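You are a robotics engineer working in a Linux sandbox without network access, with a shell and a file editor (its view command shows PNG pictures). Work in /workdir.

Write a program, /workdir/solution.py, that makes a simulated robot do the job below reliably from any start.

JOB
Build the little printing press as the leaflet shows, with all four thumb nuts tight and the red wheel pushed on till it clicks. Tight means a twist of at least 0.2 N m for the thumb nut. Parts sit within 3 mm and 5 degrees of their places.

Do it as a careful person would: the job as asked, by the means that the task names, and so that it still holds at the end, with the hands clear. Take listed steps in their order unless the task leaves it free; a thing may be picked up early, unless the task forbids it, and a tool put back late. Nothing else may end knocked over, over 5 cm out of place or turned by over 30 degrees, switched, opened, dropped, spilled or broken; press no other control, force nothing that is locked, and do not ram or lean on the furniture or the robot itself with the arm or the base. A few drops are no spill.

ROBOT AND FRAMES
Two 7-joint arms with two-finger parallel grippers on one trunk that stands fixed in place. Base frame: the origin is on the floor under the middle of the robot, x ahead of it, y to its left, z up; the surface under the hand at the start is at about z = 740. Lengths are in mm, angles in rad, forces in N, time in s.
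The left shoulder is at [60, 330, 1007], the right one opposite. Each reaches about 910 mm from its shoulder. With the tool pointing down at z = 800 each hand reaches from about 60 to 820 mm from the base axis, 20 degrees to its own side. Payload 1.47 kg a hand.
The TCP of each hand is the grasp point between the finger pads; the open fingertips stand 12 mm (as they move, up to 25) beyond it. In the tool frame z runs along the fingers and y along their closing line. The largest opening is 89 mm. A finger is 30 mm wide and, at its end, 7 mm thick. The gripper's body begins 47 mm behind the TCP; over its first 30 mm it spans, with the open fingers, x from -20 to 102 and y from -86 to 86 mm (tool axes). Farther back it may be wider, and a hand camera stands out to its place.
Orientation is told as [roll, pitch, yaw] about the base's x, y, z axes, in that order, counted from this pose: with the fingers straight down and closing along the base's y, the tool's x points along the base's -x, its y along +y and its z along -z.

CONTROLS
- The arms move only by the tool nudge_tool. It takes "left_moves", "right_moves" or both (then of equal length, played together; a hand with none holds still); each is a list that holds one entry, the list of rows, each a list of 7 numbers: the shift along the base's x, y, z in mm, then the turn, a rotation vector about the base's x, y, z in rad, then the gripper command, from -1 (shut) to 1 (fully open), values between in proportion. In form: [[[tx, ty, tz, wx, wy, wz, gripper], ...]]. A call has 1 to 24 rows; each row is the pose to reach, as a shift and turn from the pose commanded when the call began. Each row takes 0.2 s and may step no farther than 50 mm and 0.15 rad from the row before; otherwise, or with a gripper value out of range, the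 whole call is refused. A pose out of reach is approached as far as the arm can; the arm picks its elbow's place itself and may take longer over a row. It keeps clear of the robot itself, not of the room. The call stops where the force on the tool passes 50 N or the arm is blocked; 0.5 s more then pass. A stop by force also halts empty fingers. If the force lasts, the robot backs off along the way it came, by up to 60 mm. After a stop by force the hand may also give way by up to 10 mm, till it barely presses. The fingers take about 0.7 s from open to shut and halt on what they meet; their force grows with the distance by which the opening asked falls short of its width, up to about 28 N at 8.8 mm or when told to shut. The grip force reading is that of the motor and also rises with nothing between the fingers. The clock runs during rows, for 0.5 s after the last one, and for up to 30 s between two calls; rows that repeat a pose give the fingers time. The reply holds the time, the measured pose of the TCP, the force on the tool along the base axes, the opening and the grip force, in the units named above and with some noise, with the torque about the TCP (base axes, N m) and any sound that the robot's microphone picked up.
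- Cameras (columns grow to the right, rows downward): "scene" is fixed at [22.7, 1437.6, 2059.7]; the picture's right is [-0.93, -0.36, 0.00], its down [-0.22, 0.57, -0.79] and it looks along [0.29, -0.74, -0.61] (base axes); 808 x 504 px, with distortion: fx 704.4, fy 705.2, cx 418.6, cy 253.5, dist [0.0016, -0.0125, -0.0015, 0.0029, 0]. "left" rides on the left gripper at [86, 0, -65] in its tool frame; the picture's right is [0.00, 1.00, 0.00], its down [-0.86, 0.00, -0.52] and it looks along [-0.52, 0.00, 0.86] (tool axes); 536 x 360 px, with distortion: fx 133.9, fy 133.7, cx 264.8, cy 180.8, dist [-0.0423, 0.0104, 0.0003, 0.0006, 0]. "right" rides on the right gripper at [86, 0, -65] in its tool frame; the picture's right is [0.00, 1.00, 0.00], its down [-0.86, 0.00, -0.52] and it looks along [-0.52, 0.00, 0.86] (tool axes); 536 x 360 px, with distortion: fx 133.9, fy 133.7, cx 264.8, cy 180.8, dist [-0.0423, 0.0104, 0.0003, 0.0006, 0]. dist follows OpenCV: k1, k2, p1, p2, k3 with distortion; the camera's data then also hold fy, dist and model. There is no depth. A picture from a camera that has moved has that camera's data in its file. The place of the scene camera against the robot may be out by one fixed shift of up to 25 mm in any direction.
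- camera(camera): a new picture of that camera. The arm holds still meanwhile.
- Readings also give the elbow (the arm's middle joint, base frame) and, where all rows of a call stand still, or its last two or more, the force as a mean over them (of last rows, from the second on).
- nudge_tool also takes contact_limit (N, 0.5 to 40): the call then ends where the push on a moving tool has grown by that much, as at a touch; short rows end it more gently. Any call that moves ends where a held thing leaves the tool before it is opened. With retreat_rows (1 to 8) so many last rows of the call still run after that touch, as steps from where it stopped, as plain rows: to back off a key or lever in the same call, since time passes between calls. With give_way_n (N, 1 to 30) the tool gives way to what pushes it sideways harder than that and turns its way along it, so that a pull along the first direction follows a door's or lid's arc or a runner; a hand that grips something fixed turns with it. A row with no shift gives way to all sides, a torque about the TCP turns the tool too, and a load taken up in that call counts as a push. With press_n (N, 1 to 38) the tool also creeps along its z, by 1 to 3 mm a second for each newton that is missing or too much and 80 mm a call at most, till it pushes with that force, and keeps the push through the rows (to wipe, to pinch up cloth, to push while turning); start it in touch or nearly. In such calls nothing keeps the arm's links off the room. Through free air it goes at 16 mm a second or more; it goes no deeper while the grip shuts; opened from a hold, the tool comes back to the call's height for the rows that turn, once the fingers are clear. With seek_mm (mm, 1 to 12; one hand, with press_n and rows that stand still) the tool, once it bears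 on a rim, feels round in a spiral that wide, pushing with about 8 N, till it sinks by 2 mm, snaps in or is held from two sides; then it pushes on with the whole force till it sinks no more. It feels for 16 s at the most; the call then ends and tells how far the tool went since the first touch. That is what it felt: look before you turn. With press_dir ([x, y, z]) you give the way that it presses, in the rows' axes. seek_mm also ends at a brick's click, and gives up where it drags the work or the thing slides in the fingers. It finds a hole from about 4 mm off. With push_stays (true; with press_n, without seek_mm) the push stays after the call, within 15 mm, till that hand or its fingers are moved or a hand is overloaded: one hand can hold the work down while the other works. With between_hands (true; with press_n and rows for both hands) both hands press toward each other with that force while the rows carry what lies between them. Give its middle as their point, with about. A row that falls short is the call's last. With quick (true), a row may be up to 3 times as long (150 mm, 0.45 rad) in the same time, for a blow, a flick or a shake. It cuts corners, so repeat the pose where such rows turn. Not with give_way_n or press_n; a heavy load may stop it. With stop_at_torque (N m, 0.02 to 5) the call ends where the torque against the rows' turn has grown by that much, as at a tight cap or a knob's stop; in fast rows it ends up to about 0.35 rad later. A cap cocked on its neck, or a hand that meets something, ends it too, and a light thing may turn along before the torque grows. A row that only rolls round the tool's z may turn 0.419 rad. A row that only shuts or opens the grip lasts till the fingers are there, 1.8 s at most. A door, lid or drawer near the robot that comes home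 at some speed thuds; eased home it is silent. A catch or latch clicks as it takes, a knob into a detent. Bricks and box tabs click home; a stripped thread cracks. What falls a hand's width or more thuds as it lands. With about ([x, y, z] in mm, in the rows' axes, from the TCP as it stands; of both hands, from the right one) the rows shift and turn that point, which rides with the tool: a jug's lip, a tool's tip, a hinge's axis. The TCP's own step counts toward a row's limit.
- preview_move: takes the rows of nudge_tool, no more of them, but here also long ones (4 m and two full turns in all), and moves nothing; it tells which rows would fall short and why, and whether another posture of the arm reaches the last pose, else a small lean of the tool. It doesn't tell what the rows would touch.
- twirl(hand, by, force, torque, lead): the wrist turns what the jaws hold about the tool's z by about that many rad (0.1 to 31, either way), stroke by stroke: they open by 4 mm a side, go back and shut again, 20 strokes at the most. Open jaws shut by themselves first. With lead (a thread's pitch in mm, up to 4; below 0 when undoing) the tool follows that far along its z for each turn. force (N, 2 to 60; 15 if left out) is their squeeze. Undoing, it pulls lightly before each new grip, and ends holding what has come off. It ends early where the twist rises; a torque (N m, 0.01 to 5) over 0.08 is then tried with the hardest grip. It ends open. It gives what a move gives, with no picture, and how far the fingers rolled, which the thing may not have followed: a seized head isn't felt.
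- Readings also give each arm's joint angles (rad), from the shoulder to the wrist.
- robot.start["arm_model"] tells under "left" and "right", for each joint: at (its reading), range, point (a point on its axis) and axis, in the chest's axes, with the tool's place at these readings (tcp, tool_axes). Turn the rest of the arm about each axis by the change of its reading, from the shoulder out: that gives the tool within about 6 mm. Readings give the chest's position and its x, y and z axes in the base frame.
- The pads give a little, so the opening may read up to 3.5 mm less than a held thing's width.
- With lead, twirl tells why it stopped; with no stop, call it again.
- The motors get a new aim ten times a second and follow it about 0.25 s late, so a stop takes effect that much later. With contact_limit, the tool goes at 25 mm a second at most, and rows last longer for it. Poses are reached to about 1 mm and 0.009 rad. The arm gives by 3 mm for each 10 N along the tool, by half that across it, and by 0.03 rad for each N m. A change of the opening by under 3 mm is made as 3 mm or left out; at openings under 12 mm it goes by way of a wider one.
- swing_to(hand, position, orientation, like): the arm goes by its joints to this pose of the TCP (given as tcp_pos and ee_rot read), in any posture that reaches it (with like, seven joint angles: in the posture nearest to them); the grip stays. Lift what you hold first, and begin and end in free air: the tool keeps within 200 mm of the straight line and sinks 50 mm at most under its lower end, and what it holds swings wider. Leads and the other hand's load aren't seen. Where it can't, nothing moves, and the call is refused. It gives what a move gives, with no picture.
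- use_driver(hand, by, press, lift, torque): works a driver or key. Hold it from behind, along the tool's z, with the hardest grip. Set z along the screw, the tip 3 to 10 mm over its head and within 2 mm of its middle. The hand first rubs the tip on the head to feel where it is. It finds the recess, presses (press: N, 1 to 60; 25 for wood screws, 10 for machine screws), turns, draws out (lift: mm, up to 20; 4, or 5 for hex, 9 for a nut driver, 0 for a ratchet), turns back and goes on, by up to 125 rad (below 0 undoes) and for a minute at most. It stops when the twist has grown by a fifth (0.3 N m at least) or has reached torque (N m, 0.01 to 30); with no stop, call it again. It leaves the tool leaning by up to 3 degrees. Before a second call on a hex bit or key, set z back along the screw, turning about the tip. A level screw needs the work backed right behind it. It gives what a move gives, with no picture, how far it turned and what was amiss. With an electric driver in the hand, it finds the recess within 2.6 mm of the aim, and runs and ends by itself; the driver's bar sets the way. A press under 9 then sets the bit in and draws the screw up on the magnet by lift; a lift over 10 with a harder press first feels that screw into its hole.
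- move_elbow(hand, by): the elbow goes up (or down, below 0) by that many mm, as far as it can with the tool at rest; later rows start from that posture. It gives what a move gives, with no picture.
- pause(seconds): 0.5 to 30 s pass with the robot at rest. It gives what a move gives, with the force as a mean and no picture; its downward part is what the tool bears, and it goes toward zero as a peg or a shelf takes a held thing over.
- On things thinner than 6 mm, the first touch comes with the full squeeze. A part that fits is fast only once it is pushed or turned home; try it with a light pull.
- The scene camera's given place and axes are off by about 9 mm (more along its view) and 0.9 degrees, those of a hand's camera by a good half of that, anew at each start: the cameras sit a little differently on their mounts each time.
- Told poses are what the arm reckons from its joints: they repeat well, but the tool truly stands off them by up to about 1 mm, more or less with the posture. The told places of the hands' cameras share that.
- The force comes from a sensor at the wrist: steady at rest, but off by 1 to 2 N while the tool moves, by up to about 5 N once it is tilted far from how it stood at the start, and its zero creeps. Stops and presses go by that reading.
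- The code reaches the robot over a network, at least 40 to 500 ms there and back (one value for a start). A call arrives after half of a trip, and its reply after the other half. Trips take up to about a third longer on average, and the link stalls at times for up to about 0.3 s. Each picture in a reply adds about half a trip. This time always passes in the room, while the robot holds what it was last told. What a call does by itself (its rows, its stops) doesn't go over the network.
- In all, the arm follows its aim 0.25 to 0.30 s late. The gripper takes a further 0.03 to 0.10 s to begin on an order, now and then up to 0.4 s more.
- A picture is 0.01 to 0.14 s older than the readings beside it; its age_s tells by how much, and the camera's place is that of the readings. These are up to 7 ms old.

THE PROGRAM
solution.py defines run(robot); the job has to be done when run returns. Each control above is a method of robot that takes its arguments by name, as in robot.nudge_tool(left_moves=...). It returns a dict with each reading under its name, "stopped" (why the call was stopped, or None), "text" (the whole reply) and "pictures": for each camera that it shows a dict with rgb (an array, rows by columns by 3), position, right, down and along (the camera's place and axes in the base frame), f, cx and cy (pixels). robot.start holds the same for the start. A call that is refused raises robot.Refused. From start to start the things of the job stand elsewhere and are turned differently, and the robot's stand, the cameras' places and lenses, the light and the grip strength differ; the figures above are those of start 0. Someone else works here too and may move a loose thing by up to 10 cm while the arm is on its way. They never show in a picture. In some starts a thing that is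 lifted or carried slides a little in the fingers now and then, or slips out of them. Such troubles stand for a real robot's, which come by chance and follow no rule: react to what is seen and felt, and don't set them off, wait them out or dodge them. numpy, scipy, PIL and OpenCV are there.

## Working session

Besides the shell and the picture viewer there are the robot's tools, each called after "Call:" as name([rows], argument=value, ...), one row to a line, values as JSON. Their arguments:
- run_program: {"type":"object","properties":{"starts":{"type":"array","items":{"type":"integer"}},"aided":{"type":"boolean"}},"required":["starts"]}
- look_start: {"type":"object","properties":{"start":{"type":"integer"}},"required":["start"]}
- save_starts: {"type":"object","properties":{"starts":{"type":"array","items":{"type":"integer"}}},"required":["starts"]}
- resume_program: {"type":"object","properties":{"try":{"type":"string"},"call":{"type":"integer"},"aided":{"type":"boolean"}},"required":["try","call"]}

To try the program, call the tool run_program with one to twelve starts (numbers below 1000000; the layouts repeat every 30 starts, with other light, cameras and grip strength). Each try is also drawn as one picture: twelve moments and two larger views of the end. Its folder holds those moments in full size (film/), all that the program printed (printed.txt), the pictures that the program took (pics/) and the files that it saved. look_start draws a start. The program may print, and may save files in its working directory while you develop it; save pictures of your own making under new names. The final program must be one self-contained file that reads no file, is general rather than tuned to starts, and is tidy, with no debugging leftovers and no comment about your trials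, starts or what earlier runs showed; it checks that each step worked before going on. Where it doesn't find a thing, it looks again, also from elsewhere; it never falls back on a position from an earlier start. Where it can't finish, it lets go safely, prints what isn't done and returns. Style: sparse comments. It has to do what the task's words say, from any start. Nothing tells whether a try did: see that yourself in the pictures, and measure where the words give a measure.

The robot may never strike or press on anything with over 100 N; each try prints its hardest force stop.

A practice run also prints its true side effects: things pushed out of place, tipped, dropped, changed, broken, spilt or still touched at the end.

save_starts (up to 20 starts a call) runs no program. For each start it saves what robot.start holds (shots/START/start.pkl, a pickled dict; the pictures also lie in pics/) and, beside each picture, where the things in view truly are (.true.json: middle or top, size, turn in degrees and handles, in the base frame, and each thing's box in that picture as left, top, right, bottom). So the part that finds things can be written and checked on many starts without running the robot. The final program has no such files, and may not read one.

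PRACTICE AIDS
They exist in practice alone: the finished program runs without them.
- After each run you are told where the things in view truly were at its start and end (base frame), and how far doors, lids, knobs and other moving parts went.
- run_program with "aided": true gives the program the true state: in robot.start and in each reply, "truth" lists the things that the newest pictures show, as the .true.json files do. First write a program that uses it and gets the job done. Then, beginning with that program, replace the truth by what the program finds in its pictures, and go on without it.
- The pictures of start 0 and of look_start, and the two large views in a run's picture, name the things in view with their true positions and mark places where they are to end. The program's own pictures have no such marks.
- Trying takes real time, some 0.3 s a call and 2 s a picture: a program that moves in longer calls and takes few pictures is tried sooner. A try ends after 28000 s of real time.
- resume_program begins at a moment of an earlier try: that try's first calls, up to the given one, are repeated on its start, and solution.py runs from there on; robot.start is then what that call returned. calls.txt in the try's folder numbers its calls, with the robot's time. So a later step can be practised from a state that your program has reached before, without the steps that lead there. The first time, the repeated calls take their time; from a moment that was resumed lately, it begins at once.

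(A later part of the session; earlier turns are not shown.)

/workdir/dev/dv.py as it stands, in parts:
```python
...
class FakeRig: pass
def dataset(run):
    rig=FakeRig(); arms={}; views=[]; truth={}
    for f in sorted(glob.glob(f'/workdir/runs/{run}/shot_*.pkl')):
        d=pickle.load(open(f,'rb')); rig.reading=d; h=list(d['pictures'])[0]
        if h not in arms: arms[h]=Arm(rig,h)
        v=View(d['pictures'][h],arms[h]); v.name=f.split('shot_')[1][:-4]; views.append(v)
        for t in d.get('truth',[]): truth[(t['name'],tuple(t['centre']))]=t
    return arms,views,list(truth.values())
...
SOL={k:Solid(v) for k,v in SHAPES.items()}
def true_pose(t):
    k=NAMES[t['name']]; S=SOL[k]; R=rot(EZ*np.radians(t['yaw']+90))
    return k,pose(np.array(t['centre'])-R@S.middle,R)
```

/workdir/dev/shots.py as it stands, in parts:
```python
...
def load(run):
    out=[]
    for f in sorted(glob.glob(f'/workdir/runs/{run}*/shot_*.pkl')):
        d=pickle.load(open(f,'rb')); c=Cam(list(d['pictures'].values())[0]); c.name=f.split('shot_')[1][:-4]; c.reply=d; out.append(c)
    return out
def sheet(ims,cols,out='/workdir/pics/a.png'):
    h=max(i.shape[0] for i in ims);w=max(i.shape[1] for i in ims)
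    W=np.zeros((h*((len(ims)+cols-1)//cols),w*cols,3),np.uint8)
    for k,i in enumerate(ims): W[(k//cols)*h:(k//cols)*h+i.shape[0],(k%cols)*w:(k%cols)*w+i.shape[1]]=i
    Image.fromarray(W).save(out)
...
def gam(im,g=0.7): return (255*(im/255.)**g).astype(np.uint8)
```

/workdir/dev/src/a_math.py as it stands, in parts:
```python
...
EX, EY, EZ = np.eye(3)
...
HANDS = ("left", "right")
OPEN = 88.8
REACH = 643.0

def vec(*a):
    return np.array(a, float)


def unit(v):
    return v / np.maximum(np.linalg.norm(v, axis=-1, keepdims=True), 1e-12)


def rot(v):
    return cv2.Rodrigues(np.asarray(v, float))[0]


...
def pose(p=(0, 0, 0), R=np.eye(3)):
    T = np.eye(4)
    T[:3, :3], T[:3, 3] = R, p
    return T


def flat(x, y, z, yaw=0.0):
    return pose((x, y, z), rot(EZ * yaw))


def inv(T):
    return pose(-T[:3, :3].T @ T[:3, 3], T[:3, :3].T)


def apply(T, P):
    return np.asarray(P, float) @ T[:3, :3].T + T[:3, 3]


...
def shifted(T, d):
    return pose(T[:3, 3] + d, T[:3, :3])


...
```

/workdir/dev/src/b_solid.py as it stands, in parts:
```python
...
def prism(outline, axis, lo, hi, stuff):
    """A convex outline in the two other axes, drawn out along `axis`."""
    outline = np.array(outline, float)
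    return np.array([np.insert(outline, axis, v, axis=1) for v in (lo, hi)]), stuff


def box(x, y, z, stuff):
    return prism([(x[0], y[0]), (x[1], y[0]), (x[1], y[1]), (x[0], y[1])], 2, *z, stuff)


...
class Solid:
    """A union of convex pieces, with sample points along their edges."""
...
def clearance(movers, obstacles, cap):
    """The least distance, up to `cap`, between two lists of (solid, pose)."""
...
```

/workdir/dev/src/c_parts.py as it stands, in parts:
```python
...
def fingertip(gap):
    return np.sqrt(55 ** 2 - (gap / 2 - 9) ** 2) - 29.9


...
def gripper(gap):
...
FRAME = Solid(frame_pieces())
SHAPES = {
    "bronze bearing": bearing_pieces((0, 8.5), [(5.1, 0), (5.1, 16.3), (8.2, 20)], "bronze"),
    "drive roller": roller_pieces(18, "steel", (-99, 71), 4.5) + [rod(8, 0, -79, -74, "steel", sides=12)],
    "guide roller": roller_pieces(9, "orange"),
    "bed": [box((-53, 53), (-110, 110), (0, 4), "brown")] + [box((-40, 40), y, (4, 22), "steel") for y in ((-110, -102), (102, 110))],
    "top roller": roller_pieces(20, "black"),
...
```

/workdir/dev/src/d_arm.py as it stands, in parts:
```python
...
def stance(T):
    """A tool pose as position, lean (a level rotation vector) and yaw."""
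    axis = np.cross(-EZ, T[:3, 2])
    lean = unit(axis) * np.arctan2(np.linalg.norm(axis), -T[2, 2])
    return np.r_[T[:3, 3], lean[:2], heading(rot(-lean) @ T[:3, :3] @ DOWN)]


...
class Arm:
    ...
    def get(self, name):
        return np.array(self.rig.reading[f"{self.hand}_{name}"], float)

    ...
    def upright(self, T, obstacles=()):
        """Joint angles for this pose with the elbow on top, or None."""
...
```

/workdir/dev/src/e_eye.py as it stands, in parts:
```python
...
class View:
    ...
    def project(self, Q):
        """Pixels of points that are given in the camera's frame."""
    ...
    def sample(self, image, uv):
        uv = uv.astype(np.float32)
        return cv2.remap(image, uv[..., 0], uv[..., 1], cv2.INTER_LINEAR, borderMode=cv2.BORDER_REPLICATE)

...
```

View /workdir/start0/pics/000_scene.png

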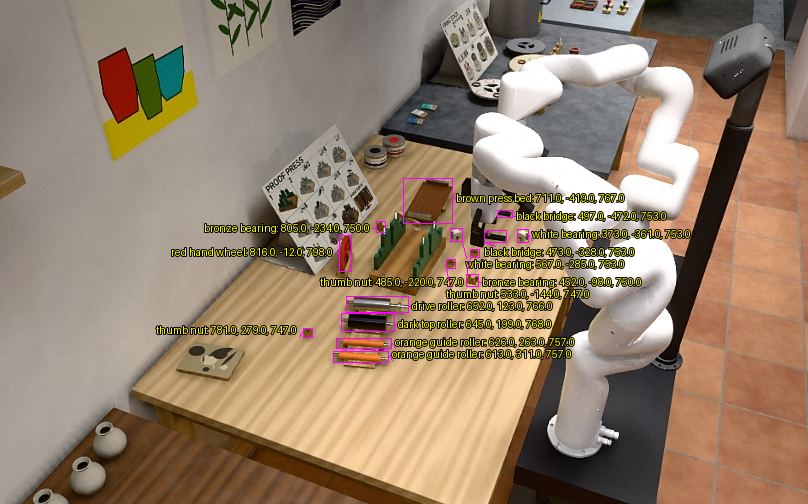

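```bash
cd /workdir; ls; ls runs runs/011_start2 shots/0 shots/0/pics; cat shots/0/pics/*scene.true.json | python -c "
import json,sys
d=json.load(sys.stdin)
for t in (d if isinstance(d,list) else d.get('things',d)): print(t)
"; cat dev/m_frames.py dev/shots.py
```

```text
dev
pics
runs
shots
solution.py
start0
runs:
003_start3
004_start0
005_start0
006_start0
007_start18
008_start20
009_start0
009_start1
010_start0
011_start12
011_start17
011_start18
011_start2
011_start22
011_start28
011_start4
011_start5
011_start7
011_start9

runs/011_start2:
calls.txt
film
film.png
pics
printed.txt
shot_000_left_start.pkl
shot_001_right_start.pkl
shot_002_right_side.pkl
shot_003_right_cal.pkl
shot_004_right_cal.pkl
shot_005_right_cal.pkl
shot_006_right_back.pkl
shot_007_right_near.pkl
shot_008_left_side.pkl
shot_009_left_cal.pkl
shot_010_left_cal.pkl
shot_011_left_cal.pkl
shot_012_left_back.pkl
shot_013_left_near.pkl
solution.py

shots/0:
pics
start.pkl

shots/0/pics:
000_left.json
000_left.png
000_left.true.json
000_right.json
000_right.png
000_right.true.json
000_scene.json
000_scene.png
000_scene.true.json
{'name': 'bronze bearing', 'centre': [452.0, -98.0, 750.0], 'size': [30.0, 19.0, 20.0], 'yaw': 0.0, 'tilt': 0, 'foot_top_z': [740.0, 760.0], 'box': [466, 274, 478, 286]}
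{'name': 'white bearing', 'centre': [373.0, -361.0, 753.0], 'size': [30.0, 19.0, 26.0], 'yaw': -21.0, 'tilt': 0, 'foot_top_z': [740.0, 766.0], 'box': [517, 229, 528, 242]}
{'name': 'black bridge', 'centre': [473.0, -328.0, 753.0], 'size': [108.0, 20.0, 26.0], 'yaw': -170.0, 'tilt': 0, 'foot_top_z': [740.0, 766.0], 'box': [484, 230, 506, 242]}
{'name': 'bronze bearing', 'centre': [805.0, -234.0, 750.0], 'size': [30.0, 19.0, 20.0], 'yaw': -43.0, 'tilt': 0, 'foot_top_z': [740.0, 760.0], 'box': [376, 221, 385, 232]}
{'name': 'white bearing', 'centre': [567.0, -285.0, 753.0], 'size': [30.0, 19.0, 26.0], 'yaw': 48.0, 'tilt': 0, 'foot_top_z': [740.0, 766.0], 'box': [450, 228, 462, 241]}
{'name': 'black bridge', 'centre': [497.0, -472.0, 753.0], 'size': [108.0, 20.0, 26.0], 'yaw': -180.0, 'tilt': 0, 'foot_top_z': [740.0, 766.0], 'box': [497, 210, 512, 217]}
{'name': 'drive roller', 'centre': [652.0, 123.0, 766.0], 'size': [36.0, 36.0, 170.0], 'yaw': -74.0, 'tilt': 90, 'foot_top_z': [748.0, 784.0], 'box': [346, 296, 408, 312]}
{'name': 'dark top roller', 'centre': [645.0, 199.0, 768.0], 'size': [40.0, 40.0, 142.0], 'yaw': -74.0, 'tilt': 90, 'foot_top_z': [748.0, 788.0], 'box': [341, 313, 394, 331]}
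{'name': 'orange guide roller', 'centre': [626.0, 263.0, 757.0], 'size': [18.0, 18.0, 142.0], 'yaw': -74.0, 'tilt': 90, 'foot_top_z': [748.0, 766.0], 'box': [336, 338, 391, 348]}
{'name': 'orange guide roller', 'centre': [613.0, 311.0, 757.0], 'size': [18.0, 18.0, 142.0], 'yaw': -74.0, 'tilt': 90, 'foot_top_z': [748.0, 766.0], 'box': [333, 351, 388, 362]}
{'name': 'brown press bed', 'centre': [711.0, -419.0, 767.0], 'size': [220.0, 106.0, 22.0], 'yaw': -85.0, 'tilt': 0, 'foot_top_z': [756.0, 778.0], 'box': [403, 178, 452, 223]}
{'name': 'thumb nut', 'centre': [485.0, -220.0, 747.0], 'size': [25.0, 25.0, 15.0], 'yaw': 1.0, 'tilt': 0, 'foot_top_z': [740.0, 755.0], 'box': [470, 249, 479, 257]}
{'name': 'thumb nut', 'centre': [533.0, -144.0, 747.0], 'size': [25.0, 25.0, 15.0], 'yaw': 125.0, 'tilt': 0, 'foot_top_z': [740.0, 755.0], 'box': [446, 259, 455, 268]}
{'name': 'thumb nut', 'centre': [781.0, 279.0, 747.0], 'size': [25.0, 25.0, 15.0], 'yaw': -135.0, 'tilt': 0, 'foot_top_z': [740.0, 755.0], 'box': [303, 328, 312, 337]}
{'name': 'red hand wheel', 'centre': [816.0, -12.0, 798.0], 'size': [105.0, 104.0, 22.0], 'yaw': -76.0, 'tilt': 90, 'foot_top_z': [746.0, 850.0], 'box': [339, 235, 351, 271]}
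from fitdev import *
import m_frame
from scipy.optimize import minimize
P=dict(cx=60,th=6,hl=104,zs=84,tw=54,zt=124,sw=10.4,zb=47,ny=80,nw=4.4,nz=66,z0=36,ch=3,cz=5,nc=3,ncz=4,sy=42,sr=3,sz=148)
pieces=m_frame.build(list(P.values())); green=[p for p in pieces if p[1]=='green']
def sil(c,pieces,M):
    m=np.zeros(c.rgb.shape[:2],np.uint8)
    for r,_ in pieces:
        uv=project(c,apply(M,r.reshape(-1,3))); cv2.fillConvexPoly(m,cv2.convexHull(np.round(uv*16).astype(np.int32)),1,8,4)
    return m
out={}
for s in range(30):
    st=pickle.load(open(f'/workdir/shots/{s}/start.pkl','rb'))
    V=[Cam(st['pictures'][h]) for h in ('left','right')]; Ms=[];pts=[]
    for c in V:
        I=cv2.GaussianBlur(c.rgb.astype(np.float32),(0,0),0.6)+3
        m=(I[...,1]>I[...,0]*1.15)&(I[...,1]>I[...,2]*1.05)&(I[...,1]>15); m[285:]=0
        vv,uu=np.nonzero(m); Pp=c.onz(np.c_[uu,vv],815); k=(Pp[:,0]<850)&(Pp[:,0]>400)&(np.abs(Pp[:,1])<450); m[vv[~k],uu[~k]]=0; pts.append(Pp[k])
        Ms.append(np.where(m,1,np.where(c.rgb.max(2)<45,0,-0.7)))
    p=np.median(np.vstack(pts),0)
    f=lambda t:-sum((sil(c,green,inv(camT(c))@flat(t[0],t[1],740,t[2]/100))*m).sum() for c,m in zip(V,Ms))
    best=min((minimize(f,[p[0]+dx,p[1],a],method='Nelder-Mead',options=dict(initial_simplex=np.array([p[0]+dx,p[1],a])+np.vstack([np.zeros(3),np.eye(3)*20]),xatol=1,fatol=1)) for a in (-20,20) for dx in (0,-30)),key=lambda r:r.fun)
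    t=best.x; F=flat(t[0],t[1],740,t[2]/100); out[s]=[t[0],t[1],t[2]/100]
    studs=apply(F,[[60,42,0],[60,-42,0]])[:,:2]
    d=[np.linalg.norm(studs-[60,sy],axis=1).round() for sy in (330,-330)]
    print(s,t[:2].round(),round(np.degrees(t[2]/100),1),round(best.fun),'far studs L',d[0],'R',d[1])
pickle.dump(out,open('frames_coarse.pkl','wb'))
import glob,pickle,sys
from geo import *
def load(run):
    out=[]
    for f in sorted(glob.glob(f'/workdir/runs/{run}*/shot_*.pkl')):
        d=pickle.load(open(f,'rb')); c=Cam(list(d['pictures'].values())[0]); c.name=f.split('shot_')[1][:-4]; c.reply=d; out.append(c)
    return out
def sheet(ims,cols,out='/workdir/pics/a.png'):
    h=max(i.shape[0] for i in ims);w=max(i.shape[1] for i in ims)
    W=np.zeros((h*((len(ims)+cols-1)//cols),w*cols,3),np.uint8)
    for k,i in enumerate(ims): W[(k//cols)*h:(k//cols)*h+i.shape[0],(k%cols)*w:(k%cols)*w+i.shape[1]]=i
    Image.fromarray(W).save(out)
def virt(c,target,size,n=400,gamma=1):
    t=np.array(target,float); d=t-c.p; d/=np.linalg.norm(d)
    ex=-c.R[0]-d*(-c.R[0]@d); ex/=np.linalg.norm(ex); ey=np.cross(d,ex)
    im=ortho(c,t,ex,ey,size,size,size/n)
    return (255*(im/255.)**gamma).astype(np.uint8)
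def grid(im,w,h,res,step=10,x0=0,y0=0,flipy=True):
    im=im.copy()
    for v in np.arange(-300,301,step):
        px=int(round((v-x0+w/2)/res-.5))
        if 0<=px<im.shape[1]:
            im[:,px]=im[:,px]*0.6+np.array([255,255,255])*0.4; cv2.putText(im,str(v),(px+2,12),0,0.35,(255,0,0),1)
    for v in np.arange(-300,1001,step):
        py=int(round(((y0-v if flipy else v-y0)+h/2)/res-.5))
        if 0<=py<im.shape[0]:
            im[py]=im[py]*0.6+np.array([255,255,255])*0.4; cv2.putText(im,str(v),(2,py-2),0,0.35,(255,0,0),1)
    return im
def gam(im,g=0.7): return (255*(im/255.)**g).astype(np.uint8)
```

```bash
cd /workdir/dev; export OMP_NUM_THREADS=1 OPENBLAS_NUM_THREADS=1; cat > t_leaf.py <<'E'
from dv import *
ims=[]
for run in ['009_start0','009_start1','011_start2','011_start4','011_start5','011_start7','011_start9','011_start12','011_start17','011_start18','011_start22','011_start28']:
    cal=pickle.load(open('cal.pkl','rb'))
    arms,views,truth=dataset(run)
    for h in arms: arms[h].mount=cal[(run,h)][1]
    F=cal[(run,'right')][0]
    v=[v for v in views if 'right_cal' in v.name][-1]
    res=2.5
    X,Y=np.meshgrid(np.arange(400,-350,-res),np.arange(520,-520,-res),indexing='ij')
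    P=np.stack([X+F[0,3],Y+F[1,3],0*X+740],-1)
    uv=v.project(apply(inv(v.T),P))
    im=gam((v.sample(v.rgb,uv)*255).astype(np.uint8))
    for x in (200,250): im[int((400-x)/res),::2]=(255,0,0)
    for y in (-200,0,200): im[::2,int((520-y)/res)]=(255,0,0)
    ims.append(im)
sheet(ims,4)
E
python t_leaf.py
```

```text
(no output)
```

View /workdir/pics/a.png

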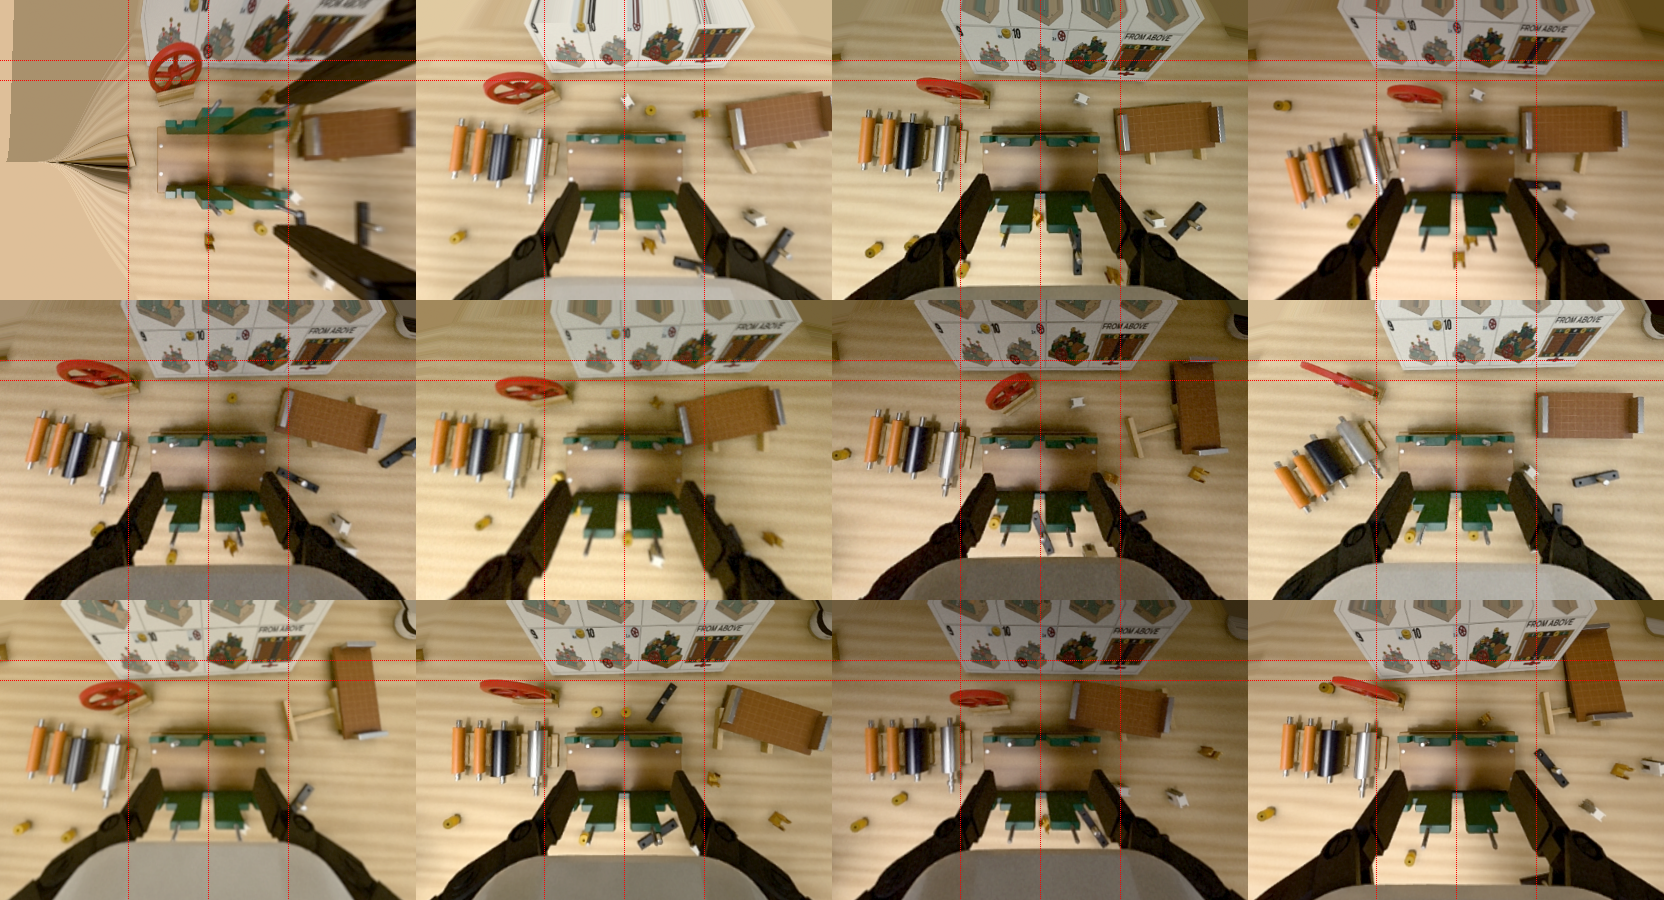

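```bash
cd /workdir/dev; export OMP_NUM_THREADS=1 OPENBLAS_NUM_THREADS=1; cat > src/g_plan.py <<'E'


# ---------------------------------------------------------------- choosing grasps

class Kind:
    """How a sort of part looks, may be pinched and goes into the frame."""

    def __init__(self, name, seats, rise, pinches, spin=None, flips=True, drop=2, way=EZ):
        self.name, self.solid = name, Solid(SHAPES[name])
        self.seats, self.rise, self.pinches, self.spin, self.drop, self.way = seats, rise, pinches, spin, drop, way
        spins = [np.eye(3)] if spin is None else [rot(spin * a) for a in np.radians(range(0, 360, 10))]
        self.turns = np.array([pose(R=rot(EZ * a) @ R) for a in (0, np.pi)[:1 + flips] for R in spins])
        self.grasps = []
        for centre, close, width, sinks, penalty in pinches:
            down = -EZ if abs(close @ EZ) < 0.5 else EY
            angles = np.radians(range(-180, 180, 5))
            for sign, angle, (rank, sink) in itertools.product((1, -1), angles, enumerate(sinks)):
                z = rot(close * angle) @ down
                if spin is None or abs(z @ spin) < 0.99 or spin is EZ:
                    R = np.c_[np.cross(sign * close, z), sign * close, z]
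                    self.grasps.append((pose(centre + z * (sink - fingertip(width)), R), width, penalty + 0.05 * rank))
        self.holds = np.array([G for G, _, _ in self.grasps])


class Thing:
    def __init__(self, kind, T):
        self.kind, self.T, self.seat = kind, T, None

    @property
    def middle(self):
        return apply(self.T, self.kind.solid.middle)


def bearing_pinches(z):
    return [(vec(0, 0, z), EX, 18.6, (4, 2, 0, -2, -4), 0), (vec(0, 0, z), EY, 30, (4, 1), 0.5)]


def roller_pinches(radius):
    return [(vec(0, 0, 0), EY, 2 * radius, (7, 5.5, 4), 0)]


KINDS = {kind.name: kind for kind in (
    Kind("bronze bearing", [(60, 0, 51), (-60, 0, 51)], 83, bearing_pinches(10), drop=12),
    Kind("drive roller", [(0, 0, 64.5)], 86, roller_pinches(18), EX, flips=False),
    Kind("guide roller", [(0, 80, 74), (0, -80, 74)], 28, roller_pinches(9), EX),
    Kind("bed", [(0, 0, 83)], 73, [(vec(0, 106, 13), EY, 8, (6.5, 4.5, 2.5, 0), 0)]),
    Kind("top roller", [(0, 0, 107)], 45, roller_pinches(20), EX),
    Kind("white bearing", [(60, 0, 102), (-60, 0, 102)], 32, bearing_pinches(18), drop=12),
    Kind("bridge", [(60, 0, 128), (-60, 0, 128)], 29,
         [(vec(0, 0, 4), EX, 20, (2, 0.5, -1), 0), (vec(0, 0, 17), EY, 13.6, (6, 3), 0.5)], drop=8),
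    Kind("thumb nut", [(x, y, 136) for x in (60, -60) for y in (42, -42)], 21,
         [(vec(0, 0, 7.5), EY, 25, (4.5, 3, 1.5), 0)], EZ, flips=False),
    Kind("wheel", [(-90, 0, 64.5)], 27, [(vec(-8, 0, 0), EY, 23, (4,), 0)], EX, flips=False, way=-EX),
)}
E
python - <<'E'
import sys; sys.path.insert(0,'/workdir/dev')
from dv import *
import json
for s in (0,9,28):
    d=json.load(open(f'/workdir/shots/{s}/pics/000_scene.true.json'))
    for t in (d if isinstance(d,list) else d['things']):
        if 'bed' in t['name'] or 'wheel' in t['name']: print(t)
E
cat /workdir/runs/011_start2/calls.txt | head; cat /workdir/runs/011_start2/printed.txt | tail -30
```

```text
{'name': 'brown press bed', 'centre': [711.0, -419.0, 767.0], 'size': [220.0, 106.0, 22.0], 'yaw': -85.0, 'tilt': 0, 'foot_top_z': [756.0, 778.0], 'box': [403, 178, 452, 223]}
{'name': 'red hand wheel', 'centre': [816.0, -12.0, 798.0], 'size': [105.0, 104.0, 22.0], 'yaw': -76.0, 'tilt': 90, 'foot_top_z': [746.0, 850.0], 'box': [339, 235, 351, 271]}
{'name': 'brown press bed', 'centre': [783.0, -376.0, 762.0], 'size': [220.0, 106.0, 22.0], 'yaw': 3.0, 'tilt': 8, 'foot_top_z': [740.0, 783.0], 'box': [430, 187, 510, 215]}
{'name': 'red hand wheel', 'centre': [803.0, 58.0, 798.0], 'size': [105.0, 104.0, 22.0], 'yaw': -55.0, 'tilt': 90, 'foot_top_z': [746.0, 850.0], 'box': [374, 226, 384, 266]}
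{'name': 'brown press bed', 'centre': [855.0, -515.0, 764.0], 'size': [220.0, 106.0, 22.0], 'yaw': -176.0, 'tilt': 7, 'foot_top_z': [740.0, 788.0], 'box': [513, 140, 574, 188]}
{'name': 'red hand wheel', 'centre': [804.0, -27.0, 798.0], 'size': [105.0, 104.0, 22.0], 'yaw': -102.0, 'tilt': 90, 'foot_top_z': [746.0, 850.0], 'box': [360, 165, 399, 191]}
1 1.9 s swing_to
2 4.3 s swing_to
3 7.0 s nudge_tool
4 7.2 s camera
5 10.2 s nudge_tool
6 10.4 s camera
7 13.4 s nudge_tool
8 13.6 s camera
9 17.8 s nudge_tool
10 18.0 s camera
[ 0.304 -0.625 -0.572  2.32  -0.328  1.377 -1.682] [ 0.31 -0.63 -0.58  2.32 -0.33  1.38 -1.68] 1.9
[-0.18  -0.515 -0.208  2.328 -0.105  1.323 -1.908] [-0.21 -0.51 -0.19  2.33 -0.09  1.32 -1.92] 4.3
[ 0.354 -0.644 -0.606  2.318 -0.356  1.386 -1.656]
no route left [ 360.    470.   1030.      0.      0.      1.57]
[ 2.674  0.342 -1.955  2.354 -0.04   0.548  0.789]
```

```bash
cd /workdir/dev; export OMP_NUM_THREADS=1 OPENBLAS_NUM_THREADS=1; cat >> src/g_plan.py <<'E'


class Stop:
    """All ways for one arm to stand at a part, to take it or to leave it; checked as they are asked for."""

    def __init__(self, arm, kind, T, obstacles, rise=None, way=EZ, drop=0):
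        self.arm, self.kind, self.obstacles, self.rise, self.way, self.drop = arm, kind, obstacles, rise, way, drop
        self.parts = T @ kind.turns
        self.tools = tools = self.parts @ kind.holds[:, None]
        lifted = tools.copy()
        lifted[..., :3, 3] += way * (rise or 25)
        stretch = np.maximum(arm.stretch(tools), arm.stretch(lifted))
        lean = np.arccos(np.clip(-tools[..., 2, 2], -1, 1))
        inward = np.sum(tools[..., :2, 0] * unit(arm.shoulder[:2] - tools[..., :2, 3]), -1)
        self.cost = lean ** 2 + 0.3 * lean + 0.01 * np.maximum(stretch - REACH + 20, 0) + 2 * np.maximum(inward - 0.9, 0)
        self.cost[(stretch > REACH) | (lean > 1.15)] = np.inf
        self.exact, self.known = {}, {}

    def check(self, g, v):
        tool, width = self.tools[g, v], self.kind.grasps[g][1]
        key = (round(width), *tool[:3].round(2).ravel() + 0.0)
        if key not in self.known:
            self.known[key] = (self.leaving if self.rise else self.taking)(tool, width)
        extra, self.exact[g, v] = self.known[key]
        self.cost[g, v] += extra

    def room(self, gap, *tools):
        least = 5.0
        for T in tools:
            if least > 1.4:
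                least = min(least, clearance([(gripper(round(gap))[0], T)], self.obstacles, 5))
        return least

    def taking(self, tool, width):
        room = self.room(width, tool, shifted(tool, 15 * EZ))
        if room > 1.4:
            for spare in (24, 16, 10):
                wide = self.room(width + spare, *(tool @ flat(0, 0, -d) for d in (0, 20, HOVER)))
                if wide > (3.5 if spare > 10 else 2):
                    if self.arm.upright(tool, self.obstacles) is not None:
                        return 0.01 * (24 - spare) + 0.04 * (10 - room - wide), width + spare
                    break
        return np.inf, None

    def leaving(self, seated, width):
        for drop in range(0, self.drop + 1, 2):
            tool = shifted(seated, self.way * drop)
            room = self.room(width + 9, tool, tool @ flat(0, 0, -18))
            if room > (2.4 if drop < self.drop else 1.4):
                room = min(room, self.room(width, tool, *(shifted(seated, self.way * self.rise * s) for s in (0.5, 1))))
                if room > 1.4 and self.arm.upright(tool, self.obstacles) is not None:
                    return 0.02 * drop + 0.04 * (5 - room), drop
        return np.inf, None


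class Plan:
    def __init__(self, cost, source, target, g, v, w):
        self.cost, self.arm, (self.hold, self.width, _) = cost, source.arm, source.kind.grasps[g]
        self.turn, self.gap = source.kind.turns[v], source.exact[g, v]
        self.goal, self.drop, self.rise, self.way = target.parts[w], target.exact[g, w], target.rise, target.way


def best_plan(pairs, patience=500):
    """The cheapest grasp that works at both stops of one of these pairs, or None."""
    penalty = np.array([p for _, _, p in pairs[0][0].kind.grasps])
    totals = np.array([a.cost.min(1) + b.cost.min(1) + penalty for a, b in pairs])
    stops = {id(stop): stop for pair in pairs for stop in pair}.values()
    before = sum(len(stop.known) for stop in stops)
    while np.isfinite(totals.min()) and sum(len(stop.known) for stop in stops) < before + patience:
        k, g = np.unravel_index(totals.argmin(), totals.shape)
        a, b = pairs[k]
        v, w = a.cost[g].argmin(), b.cost[g].argmin()
        if totals[k, g] == a.cost[g, v] + b.cost[g, w] + penalty[g]:
            if (g, v) not in a.exact:
                a.check(g, v)
            elif (g, w) not in b.exact:
                b.check(g, w)
            else:
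                return Plan(totals[k, g], a, b, g, v, w)
        totals[k, g] = a.cost[g].min() + b.cost[g].min() + penalty[g]
    return None
E
sed -i 's/^REACH = 643.0/REACH = 643.0\nHOVER = 55.0/' src/a_math.py
cat >> src/c_parts.py <<'E'
LEAFLET = Solid([prism([(203, 0), (400, 0), (400, 340), (295, 340)], 1, -280, 280, "paper")], 12.0)
ROLLER_REST = Solid([box((-41, 41), (-127, 127), (0, 16), "wood")], 5.0)
WHEEL_REST = Solid([box((-23, 23), (-46, 46), (0, 30), "wood")], 5.0)
E
cat > truthworld.py <<'E'
from dv import *
FC=pickle.load(open('/workdir/dev/frames_coarse.pkl','rb'))
def truth_things(s):
    seen={}
    for c in ('scene','left','right'):
        d=json.load(open(f'/workdir/shots/{s}/pics/000_{c}.true.json'))
        for t in (d if isinstance(d,list) else d['things']): seen[(t['name'],tuple(t['centre']))]=t
    return list(seen.values())
def world(s):
    rig=FakeRig(); rig.reading=pickle.load(open(f'/workdir/shots/{s}/start.pkl','rb'))
    arms=[Arm(rig,h) for h in HANDS]
    F=flat(round(FC[s][0]/50)*50,round(FC[s][1]/50)*50,740)
    things=[]
    for t in truth_things(s):
        k,T=true_pose(t)
        if k in('drive roller','wheel') and T[0,0]<0: T=T@pose(R=rot(EZ*np.pi)); T[:3,3]=np.array(t['centre'])-T[:3,:3]@SOL[k].middle
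        things.append(Thing(KINDS[k],T))
    return rig,arms,F,things
E
cat > t_plan.py <<'E'
from truthworld import *
for s in map(int,sys.argv[1:]):
    rig,arms,F,things=world(s)
    fix=[(FRAME,F),(LEAFLET,F)]
    rs=[t for t in things if 'roller' in t.kind.name]; R=rs[0].T[:3,:3]; c=np.mean([t.T[:3,3] for t in rs],0)
    fix.append((ROLLER_REST,pose((c[0],c[1],740),R)))
    for t in things:
        if t.kind.name=='wheel': fix.append((WHEEL_REST,pose((*t.T[:2,3],740),t.T[:3,:3])))
    print('layout',s,F[:2,3],len(things))
    for kind in KINDS.values():
        for seat in kind.seats:
            t0=time.time()
            loose=[t for t in things if t.kind is kind and t.seat is None]
            if not loose: print('  none',kind.name); continue
            t=loose[0]; obs=fix+[(o.kind.solid,o.T) for o in things if o is not t]
            G=F@flat(*seat)
            pairs=[(Stop(a,kind,t.T,obs),Stop(a,kind,G,obs,kind.rise,kind.way,kind.drop)) for a in arms]
            p=best_plan(pairs)
            if p is None: print(f'  {kind.name:15s} NO PLAN at',t.T[:2,3],f'{time.time()-t0:.1f}s')
            else: print(f'  {kind.name:15s} {p.arm.hand:5s} cost {p.cost:.2f} w{p.width} gap {p.gap} drop {p.drop} pick',np.degrees(stance(t.T@p.turn@p.hold)[3:]).round(),'put',np.degrees(stance(p.goal@p.hold)[3:]).round(),(p.hold[:3,3]+p.hold[:3,2]*fingertip(p.width)).round(1),f'{time.time()-t0:.1f}s')
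            t.seat=seat; t.T=G
E
python t_plan.py 0 19
```

```text
layout 0 [ 650. -100.] 15
  bronze bearing  right cost 0.19 w18.6 gap 42.6 drop 2 pick [ 0. -0. -0.] put [  0.  -0. -90.] [0. 0. 6.] 0.2s
  bronze bearing  NO PLAN at [ 805. -234.] 0.5s
  drive roller    right cost 0.51 w36 gap 60 drop 0 pick [   3.  -10. -164.] put [  -0.  -10. -180.] [0.7 0.  3.9] 0.3s
  guide roller    NO PLAN at [626. 263.] 0.5s
  guide roller    NO PLAN at [613. 311.] 0.2s
  bed             right cost 0.00 w8 gap 32 drop 0 pick [   0.   -0. -175.] put [  0.  -0. 180.] [  0.  106.    6.5] 0.0s
  top roller      left  cost 0.19 w40 gap 64 drop 0 pick [   1.   -5. -164.] put [ -10.   -5. -180.] [0.5 0.  5.5] 0.1s
  white bearing   right cost 0.45 w18.6 gap 42.6 drop 12 pick [  2.   5. 159.] put [ 5. -0. 90.] [ 0.  -0.2 16. ] 0.4s
  white bearing   right cost 0.37 w18.6 gap 42.6 drop 12 pick [ 0. -0. 48.] put [  0.  -0. -90.] [ 0.  0. 16.] 0.6s
  bridge          right cost 0.23 w20 gap 44 drop 0 pick [   0.   -0. -170.] put [  0.  -0. -90.] [0. 0. 5.] 0.1s
  bridge          right cost 0.10 w20 gap 44 drop 0 pick [   0.   -0. -180.] put [  0.  -0. -90.] [0. 0. 5.] 0.0s
  thumb nut       right cost 0.25 w25 gap 49 drop 0 pick [-5. -0. 91.] put [   1.   -5. -170.] [-0.1  0.   6. ] 1.5s
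  thumb nut       NO PLAN at [ 533. -144.] 0.9s
  thumb nut       left  cost 0.21 w25 gap 49 drop 0 pick [ -0.  -5. 175.] put [-4.  3. 50.] [0.1 0.  6. ] 0.2s
  none thumb nut
  wheel           right cost 1.01 w23 gap 47 drop 0 pick [  -3.  -27. -164.] put [  -0.  -25. -180.] [-6.3  0.   3.6] 0.2s
layout 19 [700. -50.] 16
  bronze bearing  NO PLAN at [ 533. -229.] 0.4s
  bronze bearing  right cost 0.12 w18.6 gap 42.6 drop 2 pick [ 0. -0. 59.] put [  0.  -0. -90.] [0. 0. 6.] 0.1s
  drive roller    NO PLAN at [642.97 168.02] 0.6s
  guide roller    NO PLAN at [654. 309.] 0.5s
  guide roller    NO PLAN at [658. 359.] 0.3s
  bed             right cost 0.17 w8 gap 32 drop 0 pick [   0.  -10. -178.] put [ -0. -10. 180.] [ -1.1 106.    6.6] 0.0s
  top roller      left  cost 0.31 w40 gap 64 drop 0 pick [  1.  10. 176.] put [-10. -10.   1.] [ 1.   0.  -5.4] 0.1s
  white bearing   right cost 1.80 w18.6 gap 42.6 drop 12 pick [  10.  -33. -163.] put [ 35.  -0. -90.] [ 0.  -1.1 19.6] 0.3s
  white bearing   right cost 0.37 w18.6 gap 42.6 drop 12 pick [  0.  -0. 172.] put [  0.  -0. -90.] [ 0.  0. 16.] 0.5s
  bridge          right cost 0.90 w13.6 gap 37.6 drop 0 pick [ -2. -15.  -9.] put [  0. -15.   0.] [ 1.6  0.  11.2] 0.0s
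  bridge          right cost 0.10 w20 gap 44 drop 0 pick [ 0. -0. 56.] put [  0.  -0. -90.] [0. 0. 5.] 0.0s
  thumb nut       NO PLAN at [495. 262.] 0.2s
  thumb nut       NO PLAN at [565.  42.] 1.7s
  thumb nut       left  cost 0.20 w25 gap 49 drop 0 pick [ -3.  -4. -33.] put [  -4.    3. -130.] [0.1 0.  6. ] 0.3s
  thumb nut       NO PLAN at [544. 289.] 0.7s
  wheel           NO PLAN at [812.15  54.01] 1.1s
```

```bash
cd /workdir/dev; export OMP_NUM_THREADS=1 OPENBLAS_NUM_THREADS=1; cat > t_rest.py <<'E'
from dv import *
def crop(v,c,size,n=520,g=0.7):
    eye=v.T[:3,3]; d=unit(np.array(c,float)-eye); ex=-v.T[:3,0]; ex=unit(ex-d*(ex@d)); ey=np.cross(d,ex)
    a=np.linspace(-size/2,size/2,n); P=np.array(c)+a[None,:,None]*ex+a[:,None,None]*ey
    uv=v.project(apply(inv(v.T),P)).astype(np.float32)
    return gam((np.clip(cv2.remap(v.rgb,uv[...,0],uv[...,1],cv2.INTER_CUBIC),0,1)*255).astype(np.uint8),g)
if __name__=='__main__':
    ims=[]
    cal=pickle.load(open('cal.pkl','rb'))
    for run in ['011_start2','011_start12']:
        arms,views,truth=dataset(run)
        for h in arms: arms[h].mount=cal[(run,h)][1]
        c=np.mean([t['centre'] for t in truth if 'roller' in t['name']],0)
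        for v in views:
            if any(k in v.name for k in ('left_side','left_back','left_near')): ims.append(crop(v,c,320))
    sheet(ims,3)
E
python t_rest.py; grep -h -i "rest\|rack" /workdir/runs/011_start2/*.txt | head
```

```text
(no output)
```

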